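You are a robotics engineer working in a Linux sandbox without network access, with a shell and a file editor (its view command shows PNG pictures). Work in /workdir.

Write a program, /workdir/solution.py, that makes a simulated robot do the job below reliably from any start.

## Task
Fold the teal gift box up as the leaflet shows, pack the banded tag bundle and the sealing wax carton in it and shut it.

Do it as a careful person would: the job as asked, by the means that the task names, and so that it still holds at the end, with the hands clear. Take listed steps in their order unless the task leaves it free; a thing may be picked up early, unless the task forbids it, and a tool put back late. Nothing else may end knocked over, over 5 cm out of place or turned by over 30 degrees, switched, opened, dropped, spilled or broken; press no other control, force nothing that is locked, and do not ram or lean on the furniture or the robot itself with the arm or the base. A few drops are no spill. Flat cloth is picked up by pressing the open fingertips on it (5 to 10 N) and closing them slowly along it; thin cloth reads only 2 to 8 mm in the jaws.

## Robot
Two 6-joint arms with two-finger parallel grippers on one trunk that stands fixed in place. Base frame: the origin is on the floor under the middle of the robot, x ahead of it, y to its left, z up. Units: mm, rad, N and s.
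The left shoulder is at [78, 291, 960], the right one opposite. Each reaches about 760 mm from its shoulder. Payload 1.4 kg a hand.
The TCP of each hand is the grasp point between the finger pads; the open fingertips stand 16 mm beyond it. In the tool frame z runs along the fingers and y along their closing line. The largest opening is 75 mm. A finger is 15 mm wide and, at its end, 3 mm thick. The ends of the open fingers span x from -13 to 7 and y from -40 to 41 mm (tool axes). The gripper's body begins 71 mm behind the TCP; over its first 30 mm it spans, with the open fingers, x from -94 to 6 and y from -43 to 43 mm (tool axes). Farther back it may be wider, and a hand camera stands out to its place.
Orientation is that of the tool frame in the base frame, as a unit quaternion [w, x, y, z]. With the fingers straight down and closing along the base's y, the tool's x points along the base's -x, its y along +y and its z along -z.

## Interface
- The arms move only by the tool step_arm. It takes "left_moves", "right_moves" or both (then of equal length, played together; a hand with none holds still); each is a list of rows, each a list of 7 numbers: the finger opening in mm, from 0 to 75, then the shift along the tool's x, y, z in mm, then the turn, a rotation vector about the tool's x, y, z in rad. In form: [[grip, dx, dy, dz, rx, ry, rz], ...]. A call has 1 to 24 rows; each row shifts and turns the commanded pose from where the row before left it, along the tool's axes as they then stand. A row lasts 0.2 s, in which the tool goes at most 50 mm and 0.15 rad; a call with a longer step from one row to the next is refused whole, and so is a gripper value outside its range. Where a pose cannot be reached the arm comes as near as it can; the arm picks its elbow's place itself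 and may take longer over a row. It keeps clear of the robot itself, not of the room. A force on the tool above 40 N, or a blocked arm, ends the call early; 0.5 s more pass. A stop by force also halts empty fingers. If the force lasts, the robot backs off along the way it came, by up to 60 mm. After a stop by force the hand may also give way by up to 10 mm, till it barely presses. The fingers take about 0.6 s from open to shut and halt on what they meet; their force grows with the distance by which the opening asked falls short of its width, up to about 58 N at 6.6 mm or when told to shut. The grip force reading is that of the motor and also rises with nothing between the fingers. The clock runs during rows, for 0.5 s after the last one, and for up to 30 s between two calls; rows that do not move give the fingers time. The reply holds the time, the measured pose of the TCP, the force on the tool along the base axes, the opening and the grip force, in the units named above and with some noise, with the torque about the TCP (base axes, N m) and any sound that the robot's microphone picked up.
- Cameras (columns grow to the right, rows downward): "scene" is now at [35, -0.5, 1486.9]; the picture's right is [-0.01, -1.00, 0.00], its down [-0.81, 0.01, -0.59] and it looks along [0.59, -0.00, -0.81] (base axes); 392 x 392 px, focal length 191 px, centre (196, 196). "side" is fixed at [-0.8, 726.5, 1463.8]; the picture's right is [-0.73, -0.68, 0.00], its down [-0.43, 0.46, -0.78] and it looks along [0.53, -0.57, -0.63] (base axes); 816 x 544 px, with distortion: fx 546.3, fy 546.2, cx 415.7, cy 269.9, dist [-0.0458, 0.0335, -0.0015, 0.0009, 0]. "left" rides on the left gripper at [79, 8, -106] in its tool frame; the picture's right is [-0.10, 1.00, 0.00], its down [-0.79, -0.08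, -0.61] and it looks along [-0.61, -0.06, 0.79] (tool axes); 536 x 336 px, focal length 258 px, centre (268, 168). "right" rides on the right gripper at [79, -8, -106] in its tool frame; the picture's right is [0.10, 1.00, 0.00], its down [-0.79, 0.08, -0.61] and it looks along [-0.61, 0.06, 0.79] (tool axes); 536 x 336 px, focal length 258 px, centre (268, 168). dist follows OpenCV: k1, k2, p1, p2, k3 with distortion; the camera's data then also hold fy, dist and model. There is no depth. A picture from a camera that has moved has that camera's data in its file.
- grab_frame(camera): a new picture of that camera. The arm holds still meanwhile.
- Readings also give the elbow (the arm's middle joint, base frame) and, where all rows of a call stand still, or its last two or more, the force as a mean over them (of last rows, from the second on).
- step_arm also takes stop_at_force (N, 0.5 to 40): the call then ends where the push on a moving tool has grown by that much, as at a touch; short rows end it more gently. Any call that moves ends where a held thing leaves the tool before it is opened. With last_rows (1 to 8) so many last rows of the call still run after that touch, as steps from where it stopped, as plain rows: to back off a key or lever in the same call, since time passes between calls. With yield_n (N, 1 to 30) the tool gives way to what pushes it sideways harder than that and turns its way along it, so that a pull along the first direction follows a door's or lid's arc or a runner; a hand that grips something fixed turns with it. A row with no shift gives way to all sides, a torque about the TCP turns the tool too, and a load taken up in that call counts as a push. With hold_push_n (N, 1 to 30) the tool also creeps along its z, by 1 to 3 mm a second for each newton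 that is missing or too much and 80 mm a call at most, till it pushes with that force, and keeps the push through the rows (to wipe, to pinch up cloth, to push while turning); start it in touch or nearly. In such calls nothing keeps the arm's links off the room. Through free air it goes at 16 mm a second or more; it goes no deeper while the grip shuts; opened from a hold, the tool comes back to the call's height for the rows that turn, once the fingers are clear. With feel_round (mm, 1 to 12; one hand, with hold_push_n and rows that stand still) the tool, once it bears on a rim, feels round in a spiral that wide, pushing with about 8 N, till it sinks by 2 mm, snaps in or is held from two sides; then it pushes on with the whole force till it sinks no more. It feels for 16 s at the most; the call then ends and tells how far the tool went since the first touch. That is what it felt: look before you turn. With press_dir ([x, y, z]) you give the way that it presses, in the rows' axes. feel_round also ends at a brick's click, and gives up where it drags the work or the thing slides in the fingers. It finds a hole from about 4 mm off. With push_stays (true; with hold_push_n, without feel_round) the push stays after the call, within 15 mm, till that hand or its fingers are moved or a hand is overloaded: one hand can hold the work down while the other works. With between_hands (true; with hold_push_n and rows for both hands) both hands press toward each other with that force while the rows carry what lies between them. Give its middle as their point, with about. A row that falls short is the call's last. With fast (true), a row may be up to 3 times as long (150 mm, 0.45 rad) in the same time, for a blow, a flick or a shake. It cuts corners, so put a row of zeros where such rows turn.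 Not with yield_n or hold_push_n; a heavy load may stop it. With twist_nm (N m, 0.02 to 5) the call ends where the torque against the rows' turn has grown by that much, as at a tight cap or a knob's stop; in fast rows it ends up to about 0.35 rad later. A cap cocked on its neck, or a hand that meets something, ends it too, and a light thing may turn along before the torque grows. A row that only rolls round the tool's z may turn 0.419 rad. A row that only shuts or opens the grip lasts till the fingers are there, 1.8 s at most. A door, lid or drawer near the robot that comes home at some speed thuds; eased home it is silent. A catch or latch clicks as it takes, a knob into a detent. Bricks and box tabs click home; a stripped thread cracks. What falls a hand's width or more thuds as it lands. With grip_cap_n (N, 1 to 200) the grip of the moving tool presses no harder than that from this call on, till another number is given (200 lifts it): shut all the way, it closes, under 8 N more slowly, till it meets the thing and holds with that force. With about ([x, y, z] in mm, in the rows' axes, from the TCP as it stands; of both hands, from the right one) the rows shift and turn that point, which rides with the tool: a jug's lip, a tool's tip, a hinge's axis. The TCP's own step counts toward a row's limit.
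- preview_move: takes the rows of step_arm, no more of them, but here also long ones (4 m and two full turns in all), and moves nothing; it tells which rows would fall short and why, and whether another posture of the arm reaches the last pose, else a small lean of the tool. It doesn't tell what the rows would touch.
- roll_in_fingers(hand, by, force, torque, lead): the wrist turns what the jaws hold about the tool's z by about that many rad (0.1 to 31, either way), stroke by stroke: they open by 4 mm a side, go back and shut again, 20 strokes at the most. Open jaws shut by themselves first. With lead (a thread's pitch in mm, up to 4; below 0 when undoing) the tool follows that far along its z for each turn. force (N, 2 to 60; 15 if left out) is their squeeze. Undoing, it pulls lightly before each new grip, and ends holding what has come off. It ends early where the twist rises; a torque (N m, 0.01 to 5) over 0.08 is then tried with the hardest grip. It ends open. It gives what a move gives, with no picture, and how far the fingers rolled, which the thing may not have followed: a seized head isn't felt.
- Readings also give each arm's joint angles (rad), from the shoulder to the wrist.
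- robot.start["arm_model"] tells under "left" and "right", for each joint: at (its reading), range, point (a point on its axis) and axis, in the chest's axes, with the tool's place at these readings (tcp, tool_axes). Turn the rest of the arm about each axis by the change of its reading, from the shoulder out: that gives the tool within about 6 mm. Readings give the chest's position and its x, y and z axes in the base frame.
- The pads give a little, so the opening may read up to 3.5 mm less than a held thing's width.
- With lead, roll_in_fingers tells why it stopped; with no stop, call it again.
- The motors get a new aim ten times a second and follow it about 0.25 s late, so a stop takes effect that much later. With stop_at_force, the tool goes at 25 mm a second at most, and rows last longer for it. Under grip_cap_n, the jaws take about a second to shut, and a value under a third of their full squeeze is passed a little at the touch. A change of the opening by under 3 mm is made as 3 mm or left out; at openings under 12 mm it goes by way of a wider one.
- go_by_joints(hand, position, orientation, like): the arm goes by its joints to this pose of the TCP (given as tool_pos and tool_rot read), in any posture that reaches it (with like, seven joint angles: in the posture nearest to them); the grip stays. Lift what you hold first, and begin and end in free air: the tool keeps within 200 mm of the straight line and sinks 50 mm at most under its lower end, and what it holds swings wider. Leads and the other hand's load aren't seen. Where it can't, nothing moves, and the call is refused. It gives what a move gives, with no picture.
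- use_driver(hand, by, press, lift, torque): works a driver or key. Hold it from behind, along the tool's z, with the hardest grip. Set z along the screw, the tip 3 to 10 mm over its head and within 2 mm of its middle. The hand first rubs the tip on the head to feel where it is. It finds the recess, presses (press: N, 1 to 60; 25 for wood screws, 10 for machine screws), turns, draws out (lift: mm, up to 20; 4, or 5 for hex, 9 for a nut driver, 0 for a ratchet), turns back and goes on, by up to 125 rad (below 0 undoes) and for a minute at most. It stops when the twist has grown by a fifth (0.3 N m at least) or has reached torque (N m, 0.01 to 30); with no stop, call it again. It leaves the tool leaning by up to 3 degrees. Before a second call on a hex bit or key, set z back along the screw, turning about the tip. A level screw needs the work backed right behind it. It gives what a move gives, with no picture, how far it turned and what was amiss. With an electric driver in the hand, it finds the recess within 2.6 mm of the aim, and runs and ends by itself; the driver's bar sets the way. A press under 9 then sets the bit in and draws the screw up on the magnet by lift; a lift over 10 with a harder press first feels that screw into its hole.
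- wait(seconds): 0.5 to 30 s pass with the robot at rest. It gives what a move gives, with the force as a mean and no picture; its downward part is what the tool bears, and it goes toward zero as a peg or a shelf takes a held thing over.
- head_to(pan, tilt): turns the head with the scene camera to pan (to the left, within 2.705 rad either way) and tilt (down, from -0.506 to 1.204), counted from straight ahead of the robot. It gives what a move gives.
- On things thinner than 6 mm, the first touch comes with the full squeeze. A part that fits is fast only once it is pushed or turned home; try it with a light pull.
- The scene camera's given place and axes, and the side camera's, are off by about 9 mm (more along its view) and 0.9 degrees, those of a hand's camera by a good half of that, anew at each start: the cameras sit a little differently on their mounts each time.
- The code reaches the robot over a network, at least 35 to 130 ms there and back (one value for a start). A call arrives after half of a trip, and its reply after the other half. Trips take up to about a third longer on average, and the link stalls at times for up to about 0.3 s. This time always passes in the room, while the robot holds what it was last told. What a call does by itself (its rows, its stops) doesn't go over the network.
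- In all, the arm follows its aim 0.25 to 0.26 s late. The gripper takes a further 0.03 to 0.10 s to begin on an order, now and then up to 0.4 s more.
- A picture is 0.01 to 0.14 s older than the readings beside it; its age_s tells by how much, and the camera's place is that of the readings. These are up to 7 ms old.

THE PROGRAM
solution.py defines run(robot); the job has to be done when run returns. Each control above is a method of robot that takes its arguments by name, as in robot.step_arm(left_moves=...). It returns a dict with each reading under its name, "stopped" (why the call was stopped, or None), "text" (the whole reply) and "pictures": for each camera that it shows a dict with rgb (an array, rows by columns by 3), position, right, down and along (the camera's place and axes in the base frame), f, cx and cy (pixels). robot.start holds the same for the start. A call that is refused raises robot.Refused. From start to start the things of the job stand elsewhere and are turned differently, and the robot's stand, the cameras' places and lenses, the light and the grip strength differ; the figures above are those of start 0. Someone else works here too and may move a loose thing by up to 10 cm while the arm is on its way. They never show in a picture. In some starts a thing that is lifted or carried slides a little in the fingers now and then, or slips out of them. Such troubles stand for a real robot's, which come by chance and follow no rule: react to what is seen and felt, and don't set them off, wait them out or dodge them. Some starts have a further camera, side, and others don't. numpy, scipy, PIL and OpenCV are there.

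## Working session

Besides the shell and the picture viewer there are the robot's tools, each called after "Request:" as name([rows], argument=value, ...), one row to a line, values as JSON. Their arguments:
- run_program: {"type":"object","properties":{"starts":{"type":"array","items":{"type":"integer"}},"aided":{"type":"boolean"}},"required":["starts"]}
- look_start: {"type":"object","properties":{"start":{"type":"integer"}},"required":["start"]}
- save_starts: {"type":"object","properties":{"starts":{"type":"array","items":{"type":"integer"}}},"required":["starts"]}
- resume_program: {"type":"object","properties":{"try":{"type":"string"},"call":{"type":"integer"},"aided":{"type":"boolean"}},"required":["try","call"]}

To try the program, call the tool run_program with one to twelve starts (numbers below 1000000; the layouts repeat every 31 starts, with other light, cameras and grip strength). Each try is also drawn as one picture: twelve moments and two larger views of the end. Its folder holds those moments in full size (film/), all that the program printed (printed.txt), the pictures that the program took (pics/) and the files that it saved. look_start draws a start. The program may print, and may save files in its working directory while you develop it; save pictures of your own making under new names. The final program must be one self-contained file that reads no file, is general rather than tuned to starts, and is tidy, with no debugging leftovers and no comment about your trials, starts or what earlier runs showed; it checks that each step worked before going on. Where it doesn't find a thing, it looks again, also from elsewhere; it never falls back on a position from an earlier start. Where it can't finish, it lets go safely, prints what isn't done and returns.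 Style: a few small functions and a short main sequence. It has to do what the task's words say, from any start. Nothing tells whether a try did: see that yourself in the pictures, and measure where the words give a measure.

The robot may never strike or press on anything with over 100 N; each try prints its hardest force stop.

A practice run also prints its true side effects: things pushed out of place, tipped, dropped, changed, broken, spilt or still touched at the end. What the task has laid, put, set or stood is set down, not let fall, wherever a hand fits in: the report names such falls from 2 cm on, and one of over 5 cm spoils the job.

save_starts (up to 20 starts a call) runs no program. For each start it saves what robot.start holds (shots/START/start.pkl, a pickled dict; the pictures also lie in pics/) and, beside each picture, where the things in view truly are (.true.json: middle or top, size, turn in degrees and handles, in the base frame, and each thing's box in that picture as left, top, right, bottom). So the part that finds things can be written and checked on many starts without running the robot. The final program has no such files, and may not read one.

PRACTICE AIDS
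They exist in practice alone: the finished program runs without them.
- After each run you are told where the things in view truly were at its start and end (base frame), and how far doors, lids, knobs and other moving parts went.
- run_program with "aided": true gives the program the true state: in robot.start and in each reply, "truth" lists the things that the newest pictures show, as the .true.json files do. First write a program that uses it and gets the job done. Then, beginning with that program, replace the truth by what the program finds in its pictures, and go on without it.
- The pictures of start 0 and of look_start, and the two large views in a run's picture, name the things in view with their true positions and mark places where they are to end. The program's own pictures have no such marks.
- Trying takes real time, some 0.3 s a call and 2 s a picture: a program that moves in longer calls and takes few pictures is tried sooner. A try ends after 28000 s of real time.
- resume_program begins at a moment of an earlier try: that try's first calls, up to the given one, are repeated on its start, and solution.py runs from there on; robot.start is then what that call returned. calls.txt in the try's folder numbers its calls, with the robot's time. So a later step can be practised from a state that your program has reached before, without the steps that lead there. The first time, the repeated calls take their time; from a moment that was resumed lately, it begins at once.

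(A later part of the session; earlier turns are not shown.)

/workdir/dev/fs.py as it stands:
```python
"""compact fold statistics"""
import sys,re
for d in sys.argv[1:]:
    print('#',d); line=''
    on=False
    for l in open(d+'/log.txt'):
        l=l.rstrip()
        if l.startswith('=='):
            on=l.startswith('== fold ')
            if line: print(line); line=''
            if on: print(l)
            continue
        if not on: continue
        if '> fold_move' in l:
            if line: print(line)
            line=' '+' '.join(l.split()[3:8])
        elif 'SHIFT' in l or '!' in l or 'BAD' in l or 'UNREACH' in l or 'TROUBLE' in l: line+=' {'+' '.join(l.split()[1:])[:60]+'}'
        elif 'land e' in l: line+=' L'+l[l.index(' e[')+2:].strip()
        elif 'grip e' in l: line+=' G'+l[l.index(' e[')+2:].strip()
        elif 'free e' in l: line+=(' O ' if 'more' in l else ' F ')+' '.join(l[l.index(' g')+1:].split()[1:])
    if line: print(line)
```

```bash
cd /workdir; sed -n '/^def lift_aims/,/^def overfold_aims/p;/^def fold(/,/^# ----/p' old/src_049/g_fold.py; python3 dev/fs.py runs/049_start{0,12,2,23,3,7} | grep -v " O " | cut -c1-150
```

```text
def lift_aims(at, angle, length, goal, tilt, dip):
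    """One finger pins the card inside the crease, the other clamps the panel's edge, and the hand tips about the first."""
    edge = length * cos(angle) + HALF * sin(angle)
    inset = min((67 if angle < 8 else 69) - edge, 30)
    width, wide = inset + edge, min(75, inset + edge + 8)
    grip = inset * cos(tilt) + length * max(cos(goal - tilt), 0) + HALF

    def pinned(tilt, force, grip=None, pace=40):
        return at(-inset, 2, tilt, width, -1, (0, -force), pace, grip)
    return dict(above=[at(1 - inset, 70, 0, wide, -1)],
                land=[at(1 - inset, 12, dip / 2, wide, -1), at(-1 - inset, 2, dip / 2, wide, -1, (0, -6), 5), pinned(dip, 6), pinned(dip, 25)],
                grip=[pinned(dip, 25, grip)],
                fold=[pinned(-2, 25, grip), pinned(tilt, 25, grip, 22), *still(pinned(tilt, 25, grip), 3)],
                free=[pinned(tilt, 22, 75), pinned(tilt - 5, 12, 75), at(-inset, 7, tilt - 10, 75, -1), at(-inset - 4, 70, 5, 75, -1)])


def overfold_aims(at, angle, length, goal):
def fold(rig, name, wishes=list):
    """Folds a panel again and again till it stays far enough up."""
    goal, enough = FOLDS[name][3:]
    misses = 0
    for cycle in range(12):
        before = bent(rig, name)
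        if before > enough - 1.5 * misses * (before > enough - 8):
            return
        move = fold_move(rig, name, misses)
        make_room(rig, [move], wishes, .02 if cycle else .05)
        move.begin()
        move.do('above', 'land', grip_cap_n=200)
        if 'grip' in move.aims:
            move.do('grip', grip_cap_n=13 if before < 8 else 19 if before < 28 else 28)
            done = move.do('fold', 'free', grip_cap_n=17 if before < 8 else 21 if before < 28 else 28)
            expect_bent(rig, name, 1.2 * before + 20, 15)
        else:
            done = move.do('fold', 'more', 'free', grip_cap_n=45)
            expect_bent(rig, name, max(before, SET * goal), 12)
        if not done:
            rig.go({move.hand: [aim.eased() for aim in move.aims['free'][2:]]}, grip_cap_n=200)
        sight(rig, move.hand, 7, 2.5)
        misses += bent(rig, name) < before + 4
    if bent(rig, name) < enough - 8:
        raise Trouble(f'the {name} crease does not stay folded')


# ---------------------------------------------------------------- the ears
# runs/049_start0
== fold near
 al0 pi0 fl1 le15 s0.10 L[-15 -2 -2] g66/0 G[-15 -2 -2] g56/12  box[484 198 -12] F near=9 box[490 197 -12]
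 al0 pi0 fl1 le15 s0.11 L[-14 0 -3] g69/0 G[-10 -1 -2] g59/17 F near=16
 al0 pi0 fl0 le15 s0.10 L[-15 2 -3] g69/0 G[-11 1 -3] g58/16 F near=20 box[494 196 -11]
 al0 pi0 fl0 le15 s0.11 L[-15 -0 -3] g69/0 G[-15 -1 -3] g46/16  near=22 F 
 al0 pi0 fl0 le15 s0.11 L[-14 1 -2] g69/0 G[-14 -0 -2] g45/15  near=25 F 
 al0 pi0 fl0 le15 s0.10 L[-14 -1 -3] g69/0 G[-14 -1 -2] g44/15  near=29 F 
 al0 pi0 fl0 le15 s0.10 L[-13 -0 -2] g70/0 G[-4 0 -2] g23/5  near=62 F near=46 {133s SHIFT [500 197 -11] -> [470 237 -11]}
== fold far
 al0 pi-10 fl1 le0 s0.09 L[3 4 -3] g66/0 G[8 3 -4] g52/10 F far=10 box[434 219 3]
 al0 pi0 fl1 le0 s0.13 L[-0 1 -3] g70/4 G[-1 1 -3] g69/15 F far=26 box[415 222 2]
 al0 pi0 fl1 le0 s0.14 L[-1 1 -4] g69/1 G[-1 1 -4] g68/16 F far=51
== fold top
 al0 pi0 fl1 le0 s0.13 L[-0 -5 -2] g66/0 G[-0 -6 -2] g63/8 F top=8 inner=7 box[428 230 1]
 al0 pi0 fl1 le0 s0.14 L[0 -2 -2] g68/0 G[1 -1 -2] g68/16 F inner=17 box[426 241 0]
 al0 pi0 fl1 le0 s0.14 L[0 -1 -2] g69/0 G[1 2 -2] g62/10  top=14 inner=24 F inner=35
# runs/049_start12
== fold far
 al0 pi0 fl1 le0 s0.12 L[5 3 -4] g66/0 G[9 3 -5] g51/8 F far=5 box[410 179 8]
 al0 pi0 fl1 le0 s0.13 L[5 4 -4] g66/0 G[8 4 -5] g52/12  box[414 179 8] F far=18 box[399 181 7]
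 al0 pi0 fl1 le0 s0.14 L[-2 4 -6] g69/2 G[-2 4 -5] g68/15 F far=35 box[392 180 7]
 al0 pi0 fl1 le0 s0.14 L[-2 4 -5] g68/0 G[-16 4 -3] g22/6  far=81 F far=61
== fold near
 al0 pi-20 fl1 le8 s0.08 L[-3 -5 -4] g67/1 G[-3 -5 -4] g66/9 F near=18
 al0 pi-10 fl1 le8 s0.09 L[-4 -5 -4] g69/1 G[-7 -5 -4] g53/14  near=20 F near=26
 al0 pi-10 fl1 le8 s0.10 L[-3 -3 -4] g69/0 G[-10 -3 -4] g43/16  near=31 F near=33
 al0 pi-10 fl1 le8 s0.10 L[-5 -4 -4] g69/0 G[8 -6 -2] g24/5  near=73 F near=55
== fold top
 al0 pi0 fl1 le0 s0.13 L[2 -5 -3] g67/0 G[2 -10 -4] g56/13 F inner=14 box[386 194 5]
 al0 pi0 fl1 le0 s0.14 L[-0 -1 -4] g69/0 G[-0 -1 -4] g67/17 F inner=29 box[385 200 5]
 al0 pi0 fl1 le0 s0.14 L[1 -1 -4] g69/0 G[3 -4 -4] g42/10  inner=41 F inner=35 box[383 210 5]
# runs/049_start2
== fold far
 al0 pi0 fl0 le0 s0.13 L[4 -0 -3] g66/0 G[7 -0 -4] g57/10 F far=18 box[389 111 19]
 al0 pi0 fl0 le0 s0.14 L[2 -0 -4] g68/0 G[0 -1 -4] g65/16 F far=29 box[376 109 18]
 al0 pi0 fl0 le0 s0.14 L[1 0 -4] g69/0 {stopped: stopped in row 1 (left hand): the held thing left t} G[-11 4 5] g17/3  far=65 box[367 110 18] F far=5
== fold near
 al35 pi-10 fl1 le8 s0.09 L[-4 -5 -3] g67/1 G[-4 -5 -3] g66/8 F near=18
 al35 pi-10 fl1 le8 s0.08 L[-2 -4 -4] g69/0 G[-2 -4 -4] g65/16 F near=25 box[366 112 18]
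 al0 pi-10 fl1 le8 s0.10 L[-3 -6 -4] g69/0 G[-4 -6 -4] g59/14 F near=31 box[371 116 18]
 al35 pi0 fl1 le0 s0.12 L[-5 2 -3] g69/0 G[1 -0 -2] g20/6  near=68 F near=57
== fold top
 al-15 pi0 fl0 le0 s0.12 L[-5 -5 -2] g66/0 G[-5 -8 -3] g55/12  box[373 112 19] F near=64 inner=9 box[371 137 19]
 al15 pi10 fl0 le0 s0.10 L[-8 -6 -1] g66/0 G[-7 -16 -3] g44/8  top=-2 inner=7 box[373 131 19] F top=0 inner=18 box[366 145 19]
 al0 pi0 fl1 le0 s0.12 L[2 -9 -2] g66/0 G[2 -17 -4] g45/11  top=-3 inner=11 box[368 139 19] F top=0 inner=21 box[360 159 19]
 al0 pi0 fl1 le0 s0.14 L[1 -1 -4] g69/0 G[1 -0 -4] g67/15 F inner=30 box[353 174 19]
 al0 pi0 fl1 le0 s0.14 L[-1 -1 -5] g69/1 G[1 -1 -4] g43/10  top=3 inner=45 F inner=38 box[350 183 19]
# runs/049_start23
== fold near
 al-35 pi10 fl1 le15 s0.07 L[-7 8 -4] g67/0 G[-5 8 -3] g63/10 F near=15
 al-35 pi10 fl1 le15 s0.07 L[-6 6 -4] g69/0 G[-5 7 -4] g62/16 F near=19
 al-35 pi10 fl1 le15 s0.07 L[-5 8 -4] g69/0 G[-11 7 -3] g47/14  near=21 F 
 al-35 pi10 fl1 le15 s0.07 L[-7 9 -4] g69/0 G[-11 9 -3] g45/15  near=24 F 
 al-35 pi10 fl1 le15 s0.07 L[-5 8 -4] g69/0 G[-12 8 -3] g44/15  near=27 F box[538 104 20]
 al-35 pi10 fl1 le15 s0.07 L[-7 9 -4] g69/0 G[-12 8 -3] g44/16  near=29 F 
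 al-35 pi10 fl1 le15 s0.07 L[-5 7 -4] g69/0 G[-8 6 -3] g40/21  near=34 F box[544 106 21]
 al-35 pi20 fl1 le8 s0.06 L[-6 8 -3] g69/0 G[-5 7 -2] g48/5  near=48 F near=53
== fold far
 {165s SHIFT [537 96 20] -> [477 256 20]} G[0 2 -2] g2/34  near=84 box[540 105 21]
 al0 pi-20 fl1 le0 s0.07 L[5 9 -6] g66/0 G[7 8 -6] g55/8  box[485 258 20] F far=16 box[470 256 19]
 al0 pi0 fl1 le0 s0.12 L[0 6 -5] g69/0 G[0 6 -5] g64/16 F far=28 box[455 254 18] {216s SHIFT [457 250 18] -> [457 330 -0]} G[1 2 1] g2/32  near=83
 al0 pi0 fl0 le0 s0.12 L[-1 1 -4] g69/0 G[4 -0 -3] g40/23  far=34 box[449 331 0] F far=58 box[445 332 0] {253s SHIFT [446 328 -1] -> [476 248 -1]} G[-
== fold top
 al0 pi0 fl1 le0 s0.13 L[-1 -4 -4] g66/0 G[-0 -8 -5] g58/12 F inner=16 box[470 264 0]
 al0 pi0 fl1 le0 s0.14 L[-0 -0 -4] g70/4 G[-0 0 -4] g69/15 F inner=27 box[469 275 0]
 al0 pi0 fl1 le0 s0.14 L[-0 -0 -4] g70/0 G[-0 -1 -4] g66/16 F inner=38 top=3
# runs/049_start3
== fold far wing
 al0 pi0 fl0 le0 s0.13 L[7 -1 -2] g66/0 G[12 -1 -3] g51/12 F fw=6 box[404 237 27]
 al-15 pi0 fl0 le0 s0.13 L[1 -2 -4] g69/2 G[1 -2 -4] g68/15 F fw=29 box[400 232 29]
 al0 pi0 fl0 le8 s0.12 L[1 -2 -3] g68/0 G[-11 -1 -2] g28/5  fw=80 F fw=58
== fold near wing
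 {95s SHIFT [396 239 30] -> [486 159 30]}
 al0 pi-20 fl1 le0 s0.10 L[-6 -6 -2] g66/0 G[-8 -4 -2] g58/10 F 
 al15 pi-20 fl1 le0 s0.09 L[-8 -6 -2] g66/0  box[464 179 30] G[-15 -4 -2] g49/9 F box[465 183 31]
 al0 pi-20 fl1 le0 s0.10 L[-3 -5 -3] g67/0 G[-4 -4 -3] g64/10 F nw=2
 al0 pi-20 fl1 le0 s0.10 L[-4 -4 -3] g67/1 G[-3 -4 -3] g64/12 F 
 al15 pi-20 fl1 le0 s0.09 L[-7 -5 -2] g67/0  box[459 181 32] G[-8 -4 -3] g64/11 F nw=5
 al0 pi-20 fl1 le0 s0.10 L[-4 -4 -3] g69/1 G[-5 -4 -3] g62/15 F 
 al0 pi-20 fl1 le0 s0.10 L[-1 -5 -3] g69/2  nw=4 G[-3 -5 -3] g63/15 F nw=5 box[455 179 32]
 al0 pi-20 fl1 le0 s0.10 L[-3 -5 -3] g69/1 G[-3 -4 -3] g64/15 F 
 al0 pi-20 fl1 le0 s0.10 L[-2 -4 -3] g69/0 G[-2 -4 -3] g67/15 F 
 al15 pi-20 fl1 le0 s0.09 L[-4 -4 -3] g69/0 G[-3 -4 -3] g65/15 F 
 al15 pi-20 fl1 le0 s0.09 L[-2 -6 -3] g69/2 G[-2 -6 -3] g67/17 F nw=7 box[451 177 33]
 al15 pi-20 fl1 le0 s0.09 L[-2 -5 -3] g69/0 G[-3 -5 -3] g66/15 F nw=31 {288s TROUBLE the near wing crease does not stay folded}
# runs/049_start7
== fold far wing
 al-15 pi0 fl0 le0 s0.13 L[3 -2 -3] g66/0 G[8 -3 -4] g53/8 F fw=11 box[456 156 31]
 al0 pi0 fl0 le8 s0.12 L[-2 -1 -4] g70/4 G[-2 -1 -4] g69/16 F fw=31
 al0 pi10 fl0 le0 s0.12 L[-1 -4 -5] g68/0 G[-12 -3 -4] g24/5  fw=81 F fw=60 box[453 151 33]
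== fold near wing
 al15 pi-30 fl1 le0 s0.07 L[-2 -8 -6] g67/4 G[-2 -7 -6] g66/14 F nw=30
 al0 pi-30 fl1 le0 s0.08 L[0 -8 -6] g68/2 G[10 -9 -5] g24/7  nw=82 F nw=61
== fold flap
 al0 pi10 fl0 le0 s0.12 L[4 7 -3] g66/0 G[3 10 -4] g55/9 F flap=7 fw=72
 al0 pi10 fl0 le0 s0.12 L[2 8 -3] g66/0 G[2 9 -3] g58/8  box[449 152 32] F flap=24 box[458 144 33]
 al0 pi10 fl0 le0 s0.12 L[2 3 -4] g69/0 G[0 10 -4] g42/8  flap=36 F flap=38 box[459 138 33]
```

```bash
cd /workdir; cat src/c_see.py | sed -n '1,300p'
```

```text
# ---------------------------------------------------------------- seeing

def camera_pose(picture):
    return pose(picture['position'], rot(rotvec(np.array([picture['right'], picture['down'], picture['along']]).T)))


def project(picture, points):
    """Pixels of points that are given in the camera's frame."""
    return points[..., :2] / np.maximum(points[..., 2:], 5) * picture['f'] + [picture['cx'] - .5, picture['cy'] - .5]


def along_normals(image, pixels, normals, steps, outside):
    at = pixels[:, None] + steps[None, :, None] * normals[:, None]
    return map_coordinates(image, [at[..., 1], at[..., 0]], order=1, cval=outside)


def rim_in_picture(picture, points, directions):
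    """Pixels of rim points, the rim's normals there, and how a shift of a point moves it along its normal."""
    pixels = project(picture, points)
    run = project(picture, points + directions) - pixels
    normals = np.c_[-run[:, 1], run[:, 0]] / (norm(run, axis=1)[:, None] + 1e-9)
    depth = np.maximum(points[:, 2:], 5)
    return pixels, normals, np.c_[normals, -(normals * points[:, :2]).sum(1)[:, None] / depth] * picture['f'] / depth


def robust_step(J, offsets, prior, pull, scale):
    """One Gauss-Newton step that heeds outliers little; gives the step and its information matrix."""
    step = np.zeros(J.shape[1])
    for _ in range(4):
        weights = 1 / (1 + ((offsets - J @ step) / scale) ** 2) / (2 * scale) ** 2
        information = J.T @ (J * weights[:, None]) + prior
        step = np.linalg.solve(information, J.T @ (weights * offsets) - pull)
    return step, information


FINGER = np.array([(7.4, 56.8, -42.5), (7.4, 51.9, -30.5), (7.4, 46.7, -18.5), (7.4, 43.4, -6.5), (7.4, 41.6, 5.5), (7.4, 40, 13.5),
                   (7.4, 37.5, 13.5), (-3.5, 37.5, 13.5), (-11.2, 37.5, 5.5), (-20.4, 37.5, -6.5), (-28, 37.5, -18.5),
                   (-35.9, 37.5, -30.5), (-44.5, 37.5, -42.5)])


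def find_mount(picture, hand):
    """Where a hand's camera truly sits on the tool, from the outline of the open fingers in its picture."""
    s = SIDE[hand]
    T = inv(pose((79.3, 7.3 * s, -106.2), rot(rotvec(np.array([[-.098 * s, -.788, -.608], [.995, -.077 * s, -.06 * s], [0, -.611, .792]])))))
    points, directions = [], []
    for side in (-1, 1):
        for a, b in zip(FINGER[:-1] * (1, side, 1), FINGER[1:] * (1, side, 1)):
            n = max(2, int(norm(b - a) / 2.5))
            points += [a + (b - a) * (i + .5) / n for i in range(n)]
            directions += [(b - a) * side / norm(b - a)] * n
    green = cv2.GaussianBlur(picture['rgb'][..., 1].astype(np.float32), (0, 0), .7)
    prior, total = np.diag(vec(5, 5, 5, .008, .008, .008) ** -2), np.zeros(6)
    for reach in (24, 20, 14, 10, 7, 5, 3, 3):
        X = apply(T, points)
        pixels, normals, G = rim_in_picture(picture, X, directions @ T[:3, :3].T)
        steps = np.arange(-reach - 1, reach + 1.1, .25)
        shade = along_normals(green, pixels, normals, steps, np.nan)
        rise = np.nan_to_num(shade[:, 8:] - shade[:, :-8])
        contrast = rise / (np.nan_to_num(shade[:, :-8]) + 30)
        rise *= abs(np.arange(rise.shape[1]) - contrast.argmax(1)[:, None]) <= 8
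        weights = np.maximum(rise - .5 * rise.max(1)[:, None], 0) + 1e-9
        offsets, ok = weights @ steps[4:-4] / weights.sum(1), contrast.max(1) > .2
        step, _ = robust_step(np.c_[G, np.cross(X, G)][ok], offsets[ok], prior, prior @ total, max(reach / 4, .6))
        total += step
        T = nudge(step) @ T
    return inv(T)


def tealness(rgb):
    r, g, b = cv2.split(cv2.GaussianBlur(rgb.astype(np.float32), (0, 0), .6))
    return (np.minimum(g, 1.15 * b) - r) / (g + 25), (g + b) / 2 - r


def first_hit(frames, points):
    """For the ray through each point, at what share of the way to it each panel is met; inf where it is not."""
    met = np.full((len(frames), len(points)), np.inf)
    for i, (name, M) in enumerate(frames.items()):
        rays, eye, (normals, levels) = points @ M[:3, :3], -M[:3, 3] @ M[:3, :3], EDGES[name]
        for z in (-HALF, HALF):
            share = (z - eye[2]) / (rays[:, 2] + 1e-9)
            inside = ((eye[:2] + share[:, None] * rays[:, :2]) @ normals < levels + .3).all(1) & (share > 0)
            met[i] = np.where(inside, np.minimum(met[i], share), met[i])
    return met


def visible_rim(picture, T, angles, wanted=PANELS):
    """Where a camera sees teal end (T: box to camera): points, the rim's directions, and the panels' numbers."""
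    frames, parts = {name: T @ F for name, F in panel_frames(angles).items()}, []
    for i, (name, M) in enumerate(frames.items()):
        if name in wanted:
            rim, face = RIMS[name], np.sign(-M[:3, 3] @ M[:3, 2])
            X = apply(M, raised(rim, face * HALF))
            facing = -((rim[:, [3, 2]] * (1, -1)) @ M[:3, :2].T * X).sum(1) / norm(X, axis=1)
            parts.append(np.c_[X, face * rim[:, 2:4] @ M[:3, :2].T, np.full(len(X), i), facing, rim[:, 4], abs(M[:3, 3] @ M[:3, 2]) / norm(X, axis=1)])
    rim = np.vstack(parts)
    pixels, (height, width) = project(picture, rim[:, :3]), picture['teal'].shape
    rim = rim[(rim[:, 2] > 30) & (pixels > 4).all(1) & (pixels < (width - 5, height - 5)).all(1) & (rim[:, 9] * picture['f'] > .08 * rim[:, 2])]
    X, directions, panels = rim[:, :3], rim[:, 3:6], rim[:, 6].astype(int)
    pixels, normals, _ = rim_in_picture(picture, X, directions)
    thick = 2 * HALF * np.maximum(rim[:, 7], 0) * picture['f'] / X[:, 2]
    past = np.c_[normals * (thick[:, None] + 3) / picture['f'], np.zeros(len(X))] * X[:, 2:]
    before, beyond = np.split(first_hit(frames, np.vstack([X, X + past])), 2, axis=1)
    before[panels, np.arange(len(X))] = np.inf
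    ok = (before.min(0) > 1 - 3 / X[:, 2]) & (np.isinf(beyond.min(0)) | (rim[:, 8] * thick > 1.5))
    ok &= np.isfinite(along_normals(picture['teal'], pixels, normals, vec(-3, 0, 3), np.nan)).all(1)
    return X[ok], directions[ok], panels[ok]


def teal_ends(picture, pixels, normals, reach):
    """How far along each normal the teal ends; nan where it does not."""
    steps = np.arange(-reach - 3, reach + 3.1, .5)
    teal, blue = (along_normals(picture[key], pixels, normals, steps, np.nan) for key in ('teal', 'blue'))
    a, b, c = (blue[:, i:i - 12 or None] - blue[:, i + 4:i - 8] for i in (3, 4, 5))
    within, after = teal[:, 1:-11], np.minimum(np.minimum(teal[:, 8:-4], teal[:, 10:-2]), teal[:, 12:])
    hit = (b >= a) & (b > c) & (b > .35 * blue[:, 1:-11]) & (within > .14) & (after < .35 * within)
    offsets = np.where(hit, steps[6:-6] + .25 * (c - a) / np.where(hit, 2 * b - a - c, 1), np.inf)
    offsets = offsets[np.arange(len(offsets)), abs(offsets).argmin(1)]
    return np.where(np.isfinite(offsets), offsets, np.nan)


CARRIES = np.array([[crease in lineage(name) for crease in CREASES] for name in PANELS])


class Fit:
    """Fits the box to one picture. z holds a nudge of its pose in the camera's frame, then the changes of the angles."""

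    def __init__(self, picture, T, angles, spread):
        self.picture, self.T, self.angles, self.spread, self.prior = picture, T, angles, spread, inv(spread)

    def state(self, z):
        return nudge(z[:6]) @ self.T, dict(zip(CREASES, self.angles + z[6:]))

    def agreement(self, z, wanted=PANELS):
        """How many rim points are met, and how many should be in view."""
        X, directions, _ = visible_rim(self.picture, *self.state(z), wanted)
        pixels, normals, _ = rim_in_picture(self.picture, X, directions)
        return np.nansum(np.exp(-(teal_ends(self.picture, pixels, normals, 3) / 1.8) ** 2)) if len(X) else 0, len(X)

    def score(self, z, wanted=PANELS):
        met, seen = self.agreement(z, wanted)
        return met - .4 * seen - .5 * z @ self.prior @ z

    def refine(self, z, reaches):
        """Draws the rim to the nearest ends of teal within a shrinking reach; gives z and its information matrix."""
        information = self.prior
        for reach in reaches:
            T, angles = self.state(z)
            X, directions, panels = visible_rim(self.picture, T, angles)
            if len(X) < 10:
                break
            pixels, normals, G = rim_in_picture(self.picture, X, directions)
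            J, frames = np.c_[G, np.cross(X - z[:3], G), CARRIES[panels]], panel_frames(angles)
            for i, name in enumerate(CREASES):
                M, (_, point, axis, _) = T @ frames[name], PANELS[name]
                J[:, 6 + i] *= np.radians((X - apply(M, (*point, 0))) @ np.cross(np.eye(3), M[:3, :2] @ axis).T * G).sum(1)
            offsets = teal_ends(self.picture, pixels, normals, reach)
            ok = np.isfinite(offsets)
            step, information = robust_step(J[ok], offsets[ok], self.prior, self.prior @ z, max(reach / 4, .7))
            z = z + step
        return z, information

    def scan(self, z):
        """Tries each doubtful crease at all its likely angles."""
        for i, name in enumerate(CREASES):
            spread, unit = np.sqrt(self.spread[6 + i, 6 + i]), np.arange(len(z)) == 6 + i
            if spread > 2.5:
                carried = [other for other in PANELS if name in lineage(other)]
                trials = np.r_[z[6 + i], np.linspace(-2.8, 2.8, min(int(3 * spread), 45)) * spread]
                z = max((np.where(unit, max(turn, -self.angles[i]), z) for turn in trials), key=lambda t: self.score(t, carried))
        return z

    def surprises(self, z):
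        """The folded sides, ears and wings that are plainly not where z has them, with the angles that suit the picture best."""
        found = {}
        for i, name in enumerate(CREASES):
            carried, now = [other for other in PANELS if name in lineage(other)], self.angles[i] + z[6 + i]
            met, seen = self.agreement(z, carried) if now > 10 and name.startswith(('near', 'far')) else (0, 0)
            if met >= .5 * seen - 2:
                continue
            trials = {angle: z + (angle - now) * (np.arange(len(z)) == 6 + i) for angle in range(0, 97, 3)}
            scores = {angle: vec(1, -.5) @ self.agreement(trial, carried) - .01 * abs(angle - now) for angle, trial in trials.items()}
            angle = max(scores, key=scores.get)
            if scores[angle] > max(met - .5 * seen + 4, -2):
                found[name], z = angle, trials[angle]
        return found

    def solve(self):
        """The best z of up to a few beginnings, with its information matrix."""
        X = visible_rim(self.picture, *self.state(np.zeros(len(self.spread))))[0]
        X = X if len(X) else self.T[None, :3, 3]
        moves = np.array([np.c_[np.eye(3), np.cross(np.eye(3), p).T] * self.picture['f'] / max(p[2], 60) for p in X[::10]])[:, :2]
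        reach = np.clip(2.5 * np.sqrt((moves @ self.spread[:6, :6] * moves).sum(2).max(1)).mean(), 8, 50)
        reaches, root, chance, found = [int(r) for r in np.geomspace(reach, 4, 6)], np.linalg.cholesky(self.spread), np.random.default_rng(0), []
        for attempt in range(5):
            z = self.refine(root @ chance.normal(size=len(root)) * (attempt > 0), reaches)[0]
            found.append(self.refine(self.scan(z), (6, 4, 3, 3)))
            met, seen = self.agreement(found[-1][0])
            if met > .72 * seen:
                break
        return max(found, key=lambda fit: self.score(fit[0]))


class Belief:
    """A Kalman filter over the errors of both arms and of the scene camera, the box's place and its creases' angles."""
    ARM = {LEFT: 0, RIGHT: 27}
    SCENE, PLACE, ANGLE = 54, 60, 63
    LOCAL = [1.2] * 3 + [.005] * 3

    def __init__(self, mounts):
        arm = [.035] * 6 + [.003, .003, .008] + [2] * 3 + [.015] * 3 + [3] * 3 + [.008] * 3 + self.LOCAL
        spread = vec(*arm, *arm, 7, 7, 12, .015, .015, .015, 100, 100, 30, *[.3] * len(CREASES))
        self.x, self.P, self.mounts = np.zeros(len(spread)), np.diag(spread ** 2), mounts

    def errors(self, hand, x=None):
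        """An arm's joint offsets, sag, tool error (with what is peculiar to this posture) and base error."""
        e = (self.x if x is None else x)[self.ARM[hand]:]
        sag = np.eye(3, 6, 1) * e[6:9, None]
        return e[:6], sag, nudge(e[9:15] + e[21:27]), pose(SHOULDER[hand]) @ nudge(e[15:21]) @ pose(-SHOULDER[hand])

    def tool(self, hand, q, x=None):
        """Where the tool truly is at these joint readings."""
        offsets, sag, tool, base = self.errors(hand, x)
        return base @ forward(hand, q + offsets + weight_torques(hand, q) @ sag) @ tool

    def joints(self, hand, T):
        """The joint readings at which the tool truly has that pose."""
        offsets, sag, tool, base = self.errors(hand)
        q = backward(hand, inv(base) @ T @ inv(tool)) - offsets
        return q - weight_torques(hand, q) @ sag

    def camera(self, picture, x=None):
        x = self.x if x is None else x
        if picture['name'] == 'scene':
            return camera_pose(picture) @ nudge(x[self.SCENE:self.PLACE])
        return self.tool(picture['name'], picture['joints'], x) @ self.mounts[picture['name']]

    @property
    def place(self):
        return self.x[self.PLACE:self.ANGLE]

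    def box(self, x=None):
        return flat_pose(*(self.x if x is None else x)[self.PLACE:self.ANGLE])

    def angles(self):
        return dict(zip(CREASES, self.x[self.ANGLE:]))

    def doubt(self, name):
        return np.sqrt(self.P.diagonal()[self.ANGLE + CREASES.index(name)])

    def assume(self, first, values, spreads):
        for i, (value, spread) in enumerate(zip(values, spreads), first):
            self.P[i, :] = self.P[:, i] = 0
            self.x[i], self.P[i, i] = value, spread ** 2

    def expect(self, name, angle, spread):
        self.assume(self.ANGLE + CREASES.index(name), [angle], [spread])

    def new_posture(self, hand):
        self.assume(self.ARM[hand] + 21, np.zeros(6), self.LOCAL)

    def unsettle(self, shift, turn):
        """The box may have moved by about so much, and its creases may have crept."""
        loose = np.arange(self.PLACE, len(self.x))
        self.P[loose, loose] += vec(shift, shift, turn, *[.02 * abs(a) + .1 for a in self.x[self.ANGLE:]]) ** 2

    def learn(self, measure, value, spread):
        """Takes in that measure(x) is about `value`."""
        now = measure(self.x)
        H = np.array([(measure(self.x + 1e-4 * unit) - now) / 1e-4 for unit in np.eye(len(self.x))])
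        gain = self.P @ H / (H @ self.P @ H + spread ** 2)
        self.x, self.P = self.x + gain * (value - now), self.P - np.outer(gain, H @ self.P)

    def see(self, picture, first=True):
        """Takes in a picture if the box in it is about as believed, and tells whether it was."""
        T = inv(self.camera(picture)) @ self.box()

        def change(x):
            D = inv(self.camera(picture, x)) @ self.box(x) @ inv(T)
            return np.r_[D[:3, 3], rotvec(D[:3, :3] * 1.) if abs(D[:3, :3] - np.eye(3)).max() > 1e-3 else (D[2, 1], D[0, 2], D[1, 0]), (x - self.x)[self.ANGLE:]]

        A = np.array([change(self.x + 1e-4 * unit) / 1e-4 for unit in np.eye(len(self.x))]).T
        spread = A @ self.P @ A.T + np.diag(vec(.3, .3, .4, .0012, .0012, .002, *[.01] * len(CREASES)) ** 2)
        fit = Fit(picture, T, self.x[self.ANGLE:], spread)
        z, information = fit.solve()
        met, seen = fit.agreement(z)
        surprises = fit.surprises(z) if first and met > .4 * seen else {}
        for name, angle in surprises.items():
            self.expect(name, angle, 6)
        if surprises:
            return self.see(picture, False)
        if met < max(12, .5 * seen):
            return False
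        gain = self.P @ A.T @ fit.prior
        x = self.x + gain @ z
        self.x, self.P = x + gain @ (A @ (x - self.x) - change(x)), self.P - gain @ (spread - inv(information)) @ gain.T
        return True
```

```bash
cd /workdir; ls; wc -l src/*
```

```text
__pycache__
dev
old
pics
runs
shots
solution.py
src
start0
v
  198 src/a_geo.py
   89 src/b_box.py
  298 src/c_see.py
  294 src/d_move.py
   99 src/e_find.py
  276 src/f_plan.py
  173 src/g_fold.py
  136 src/h_front.py
  194 src/i_pack.py
  150 src/j_shut.py
   95 src/k_main.py
 2002 total
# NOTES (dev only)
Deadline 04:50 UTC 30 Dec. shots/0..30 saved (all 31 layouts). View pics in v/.
```

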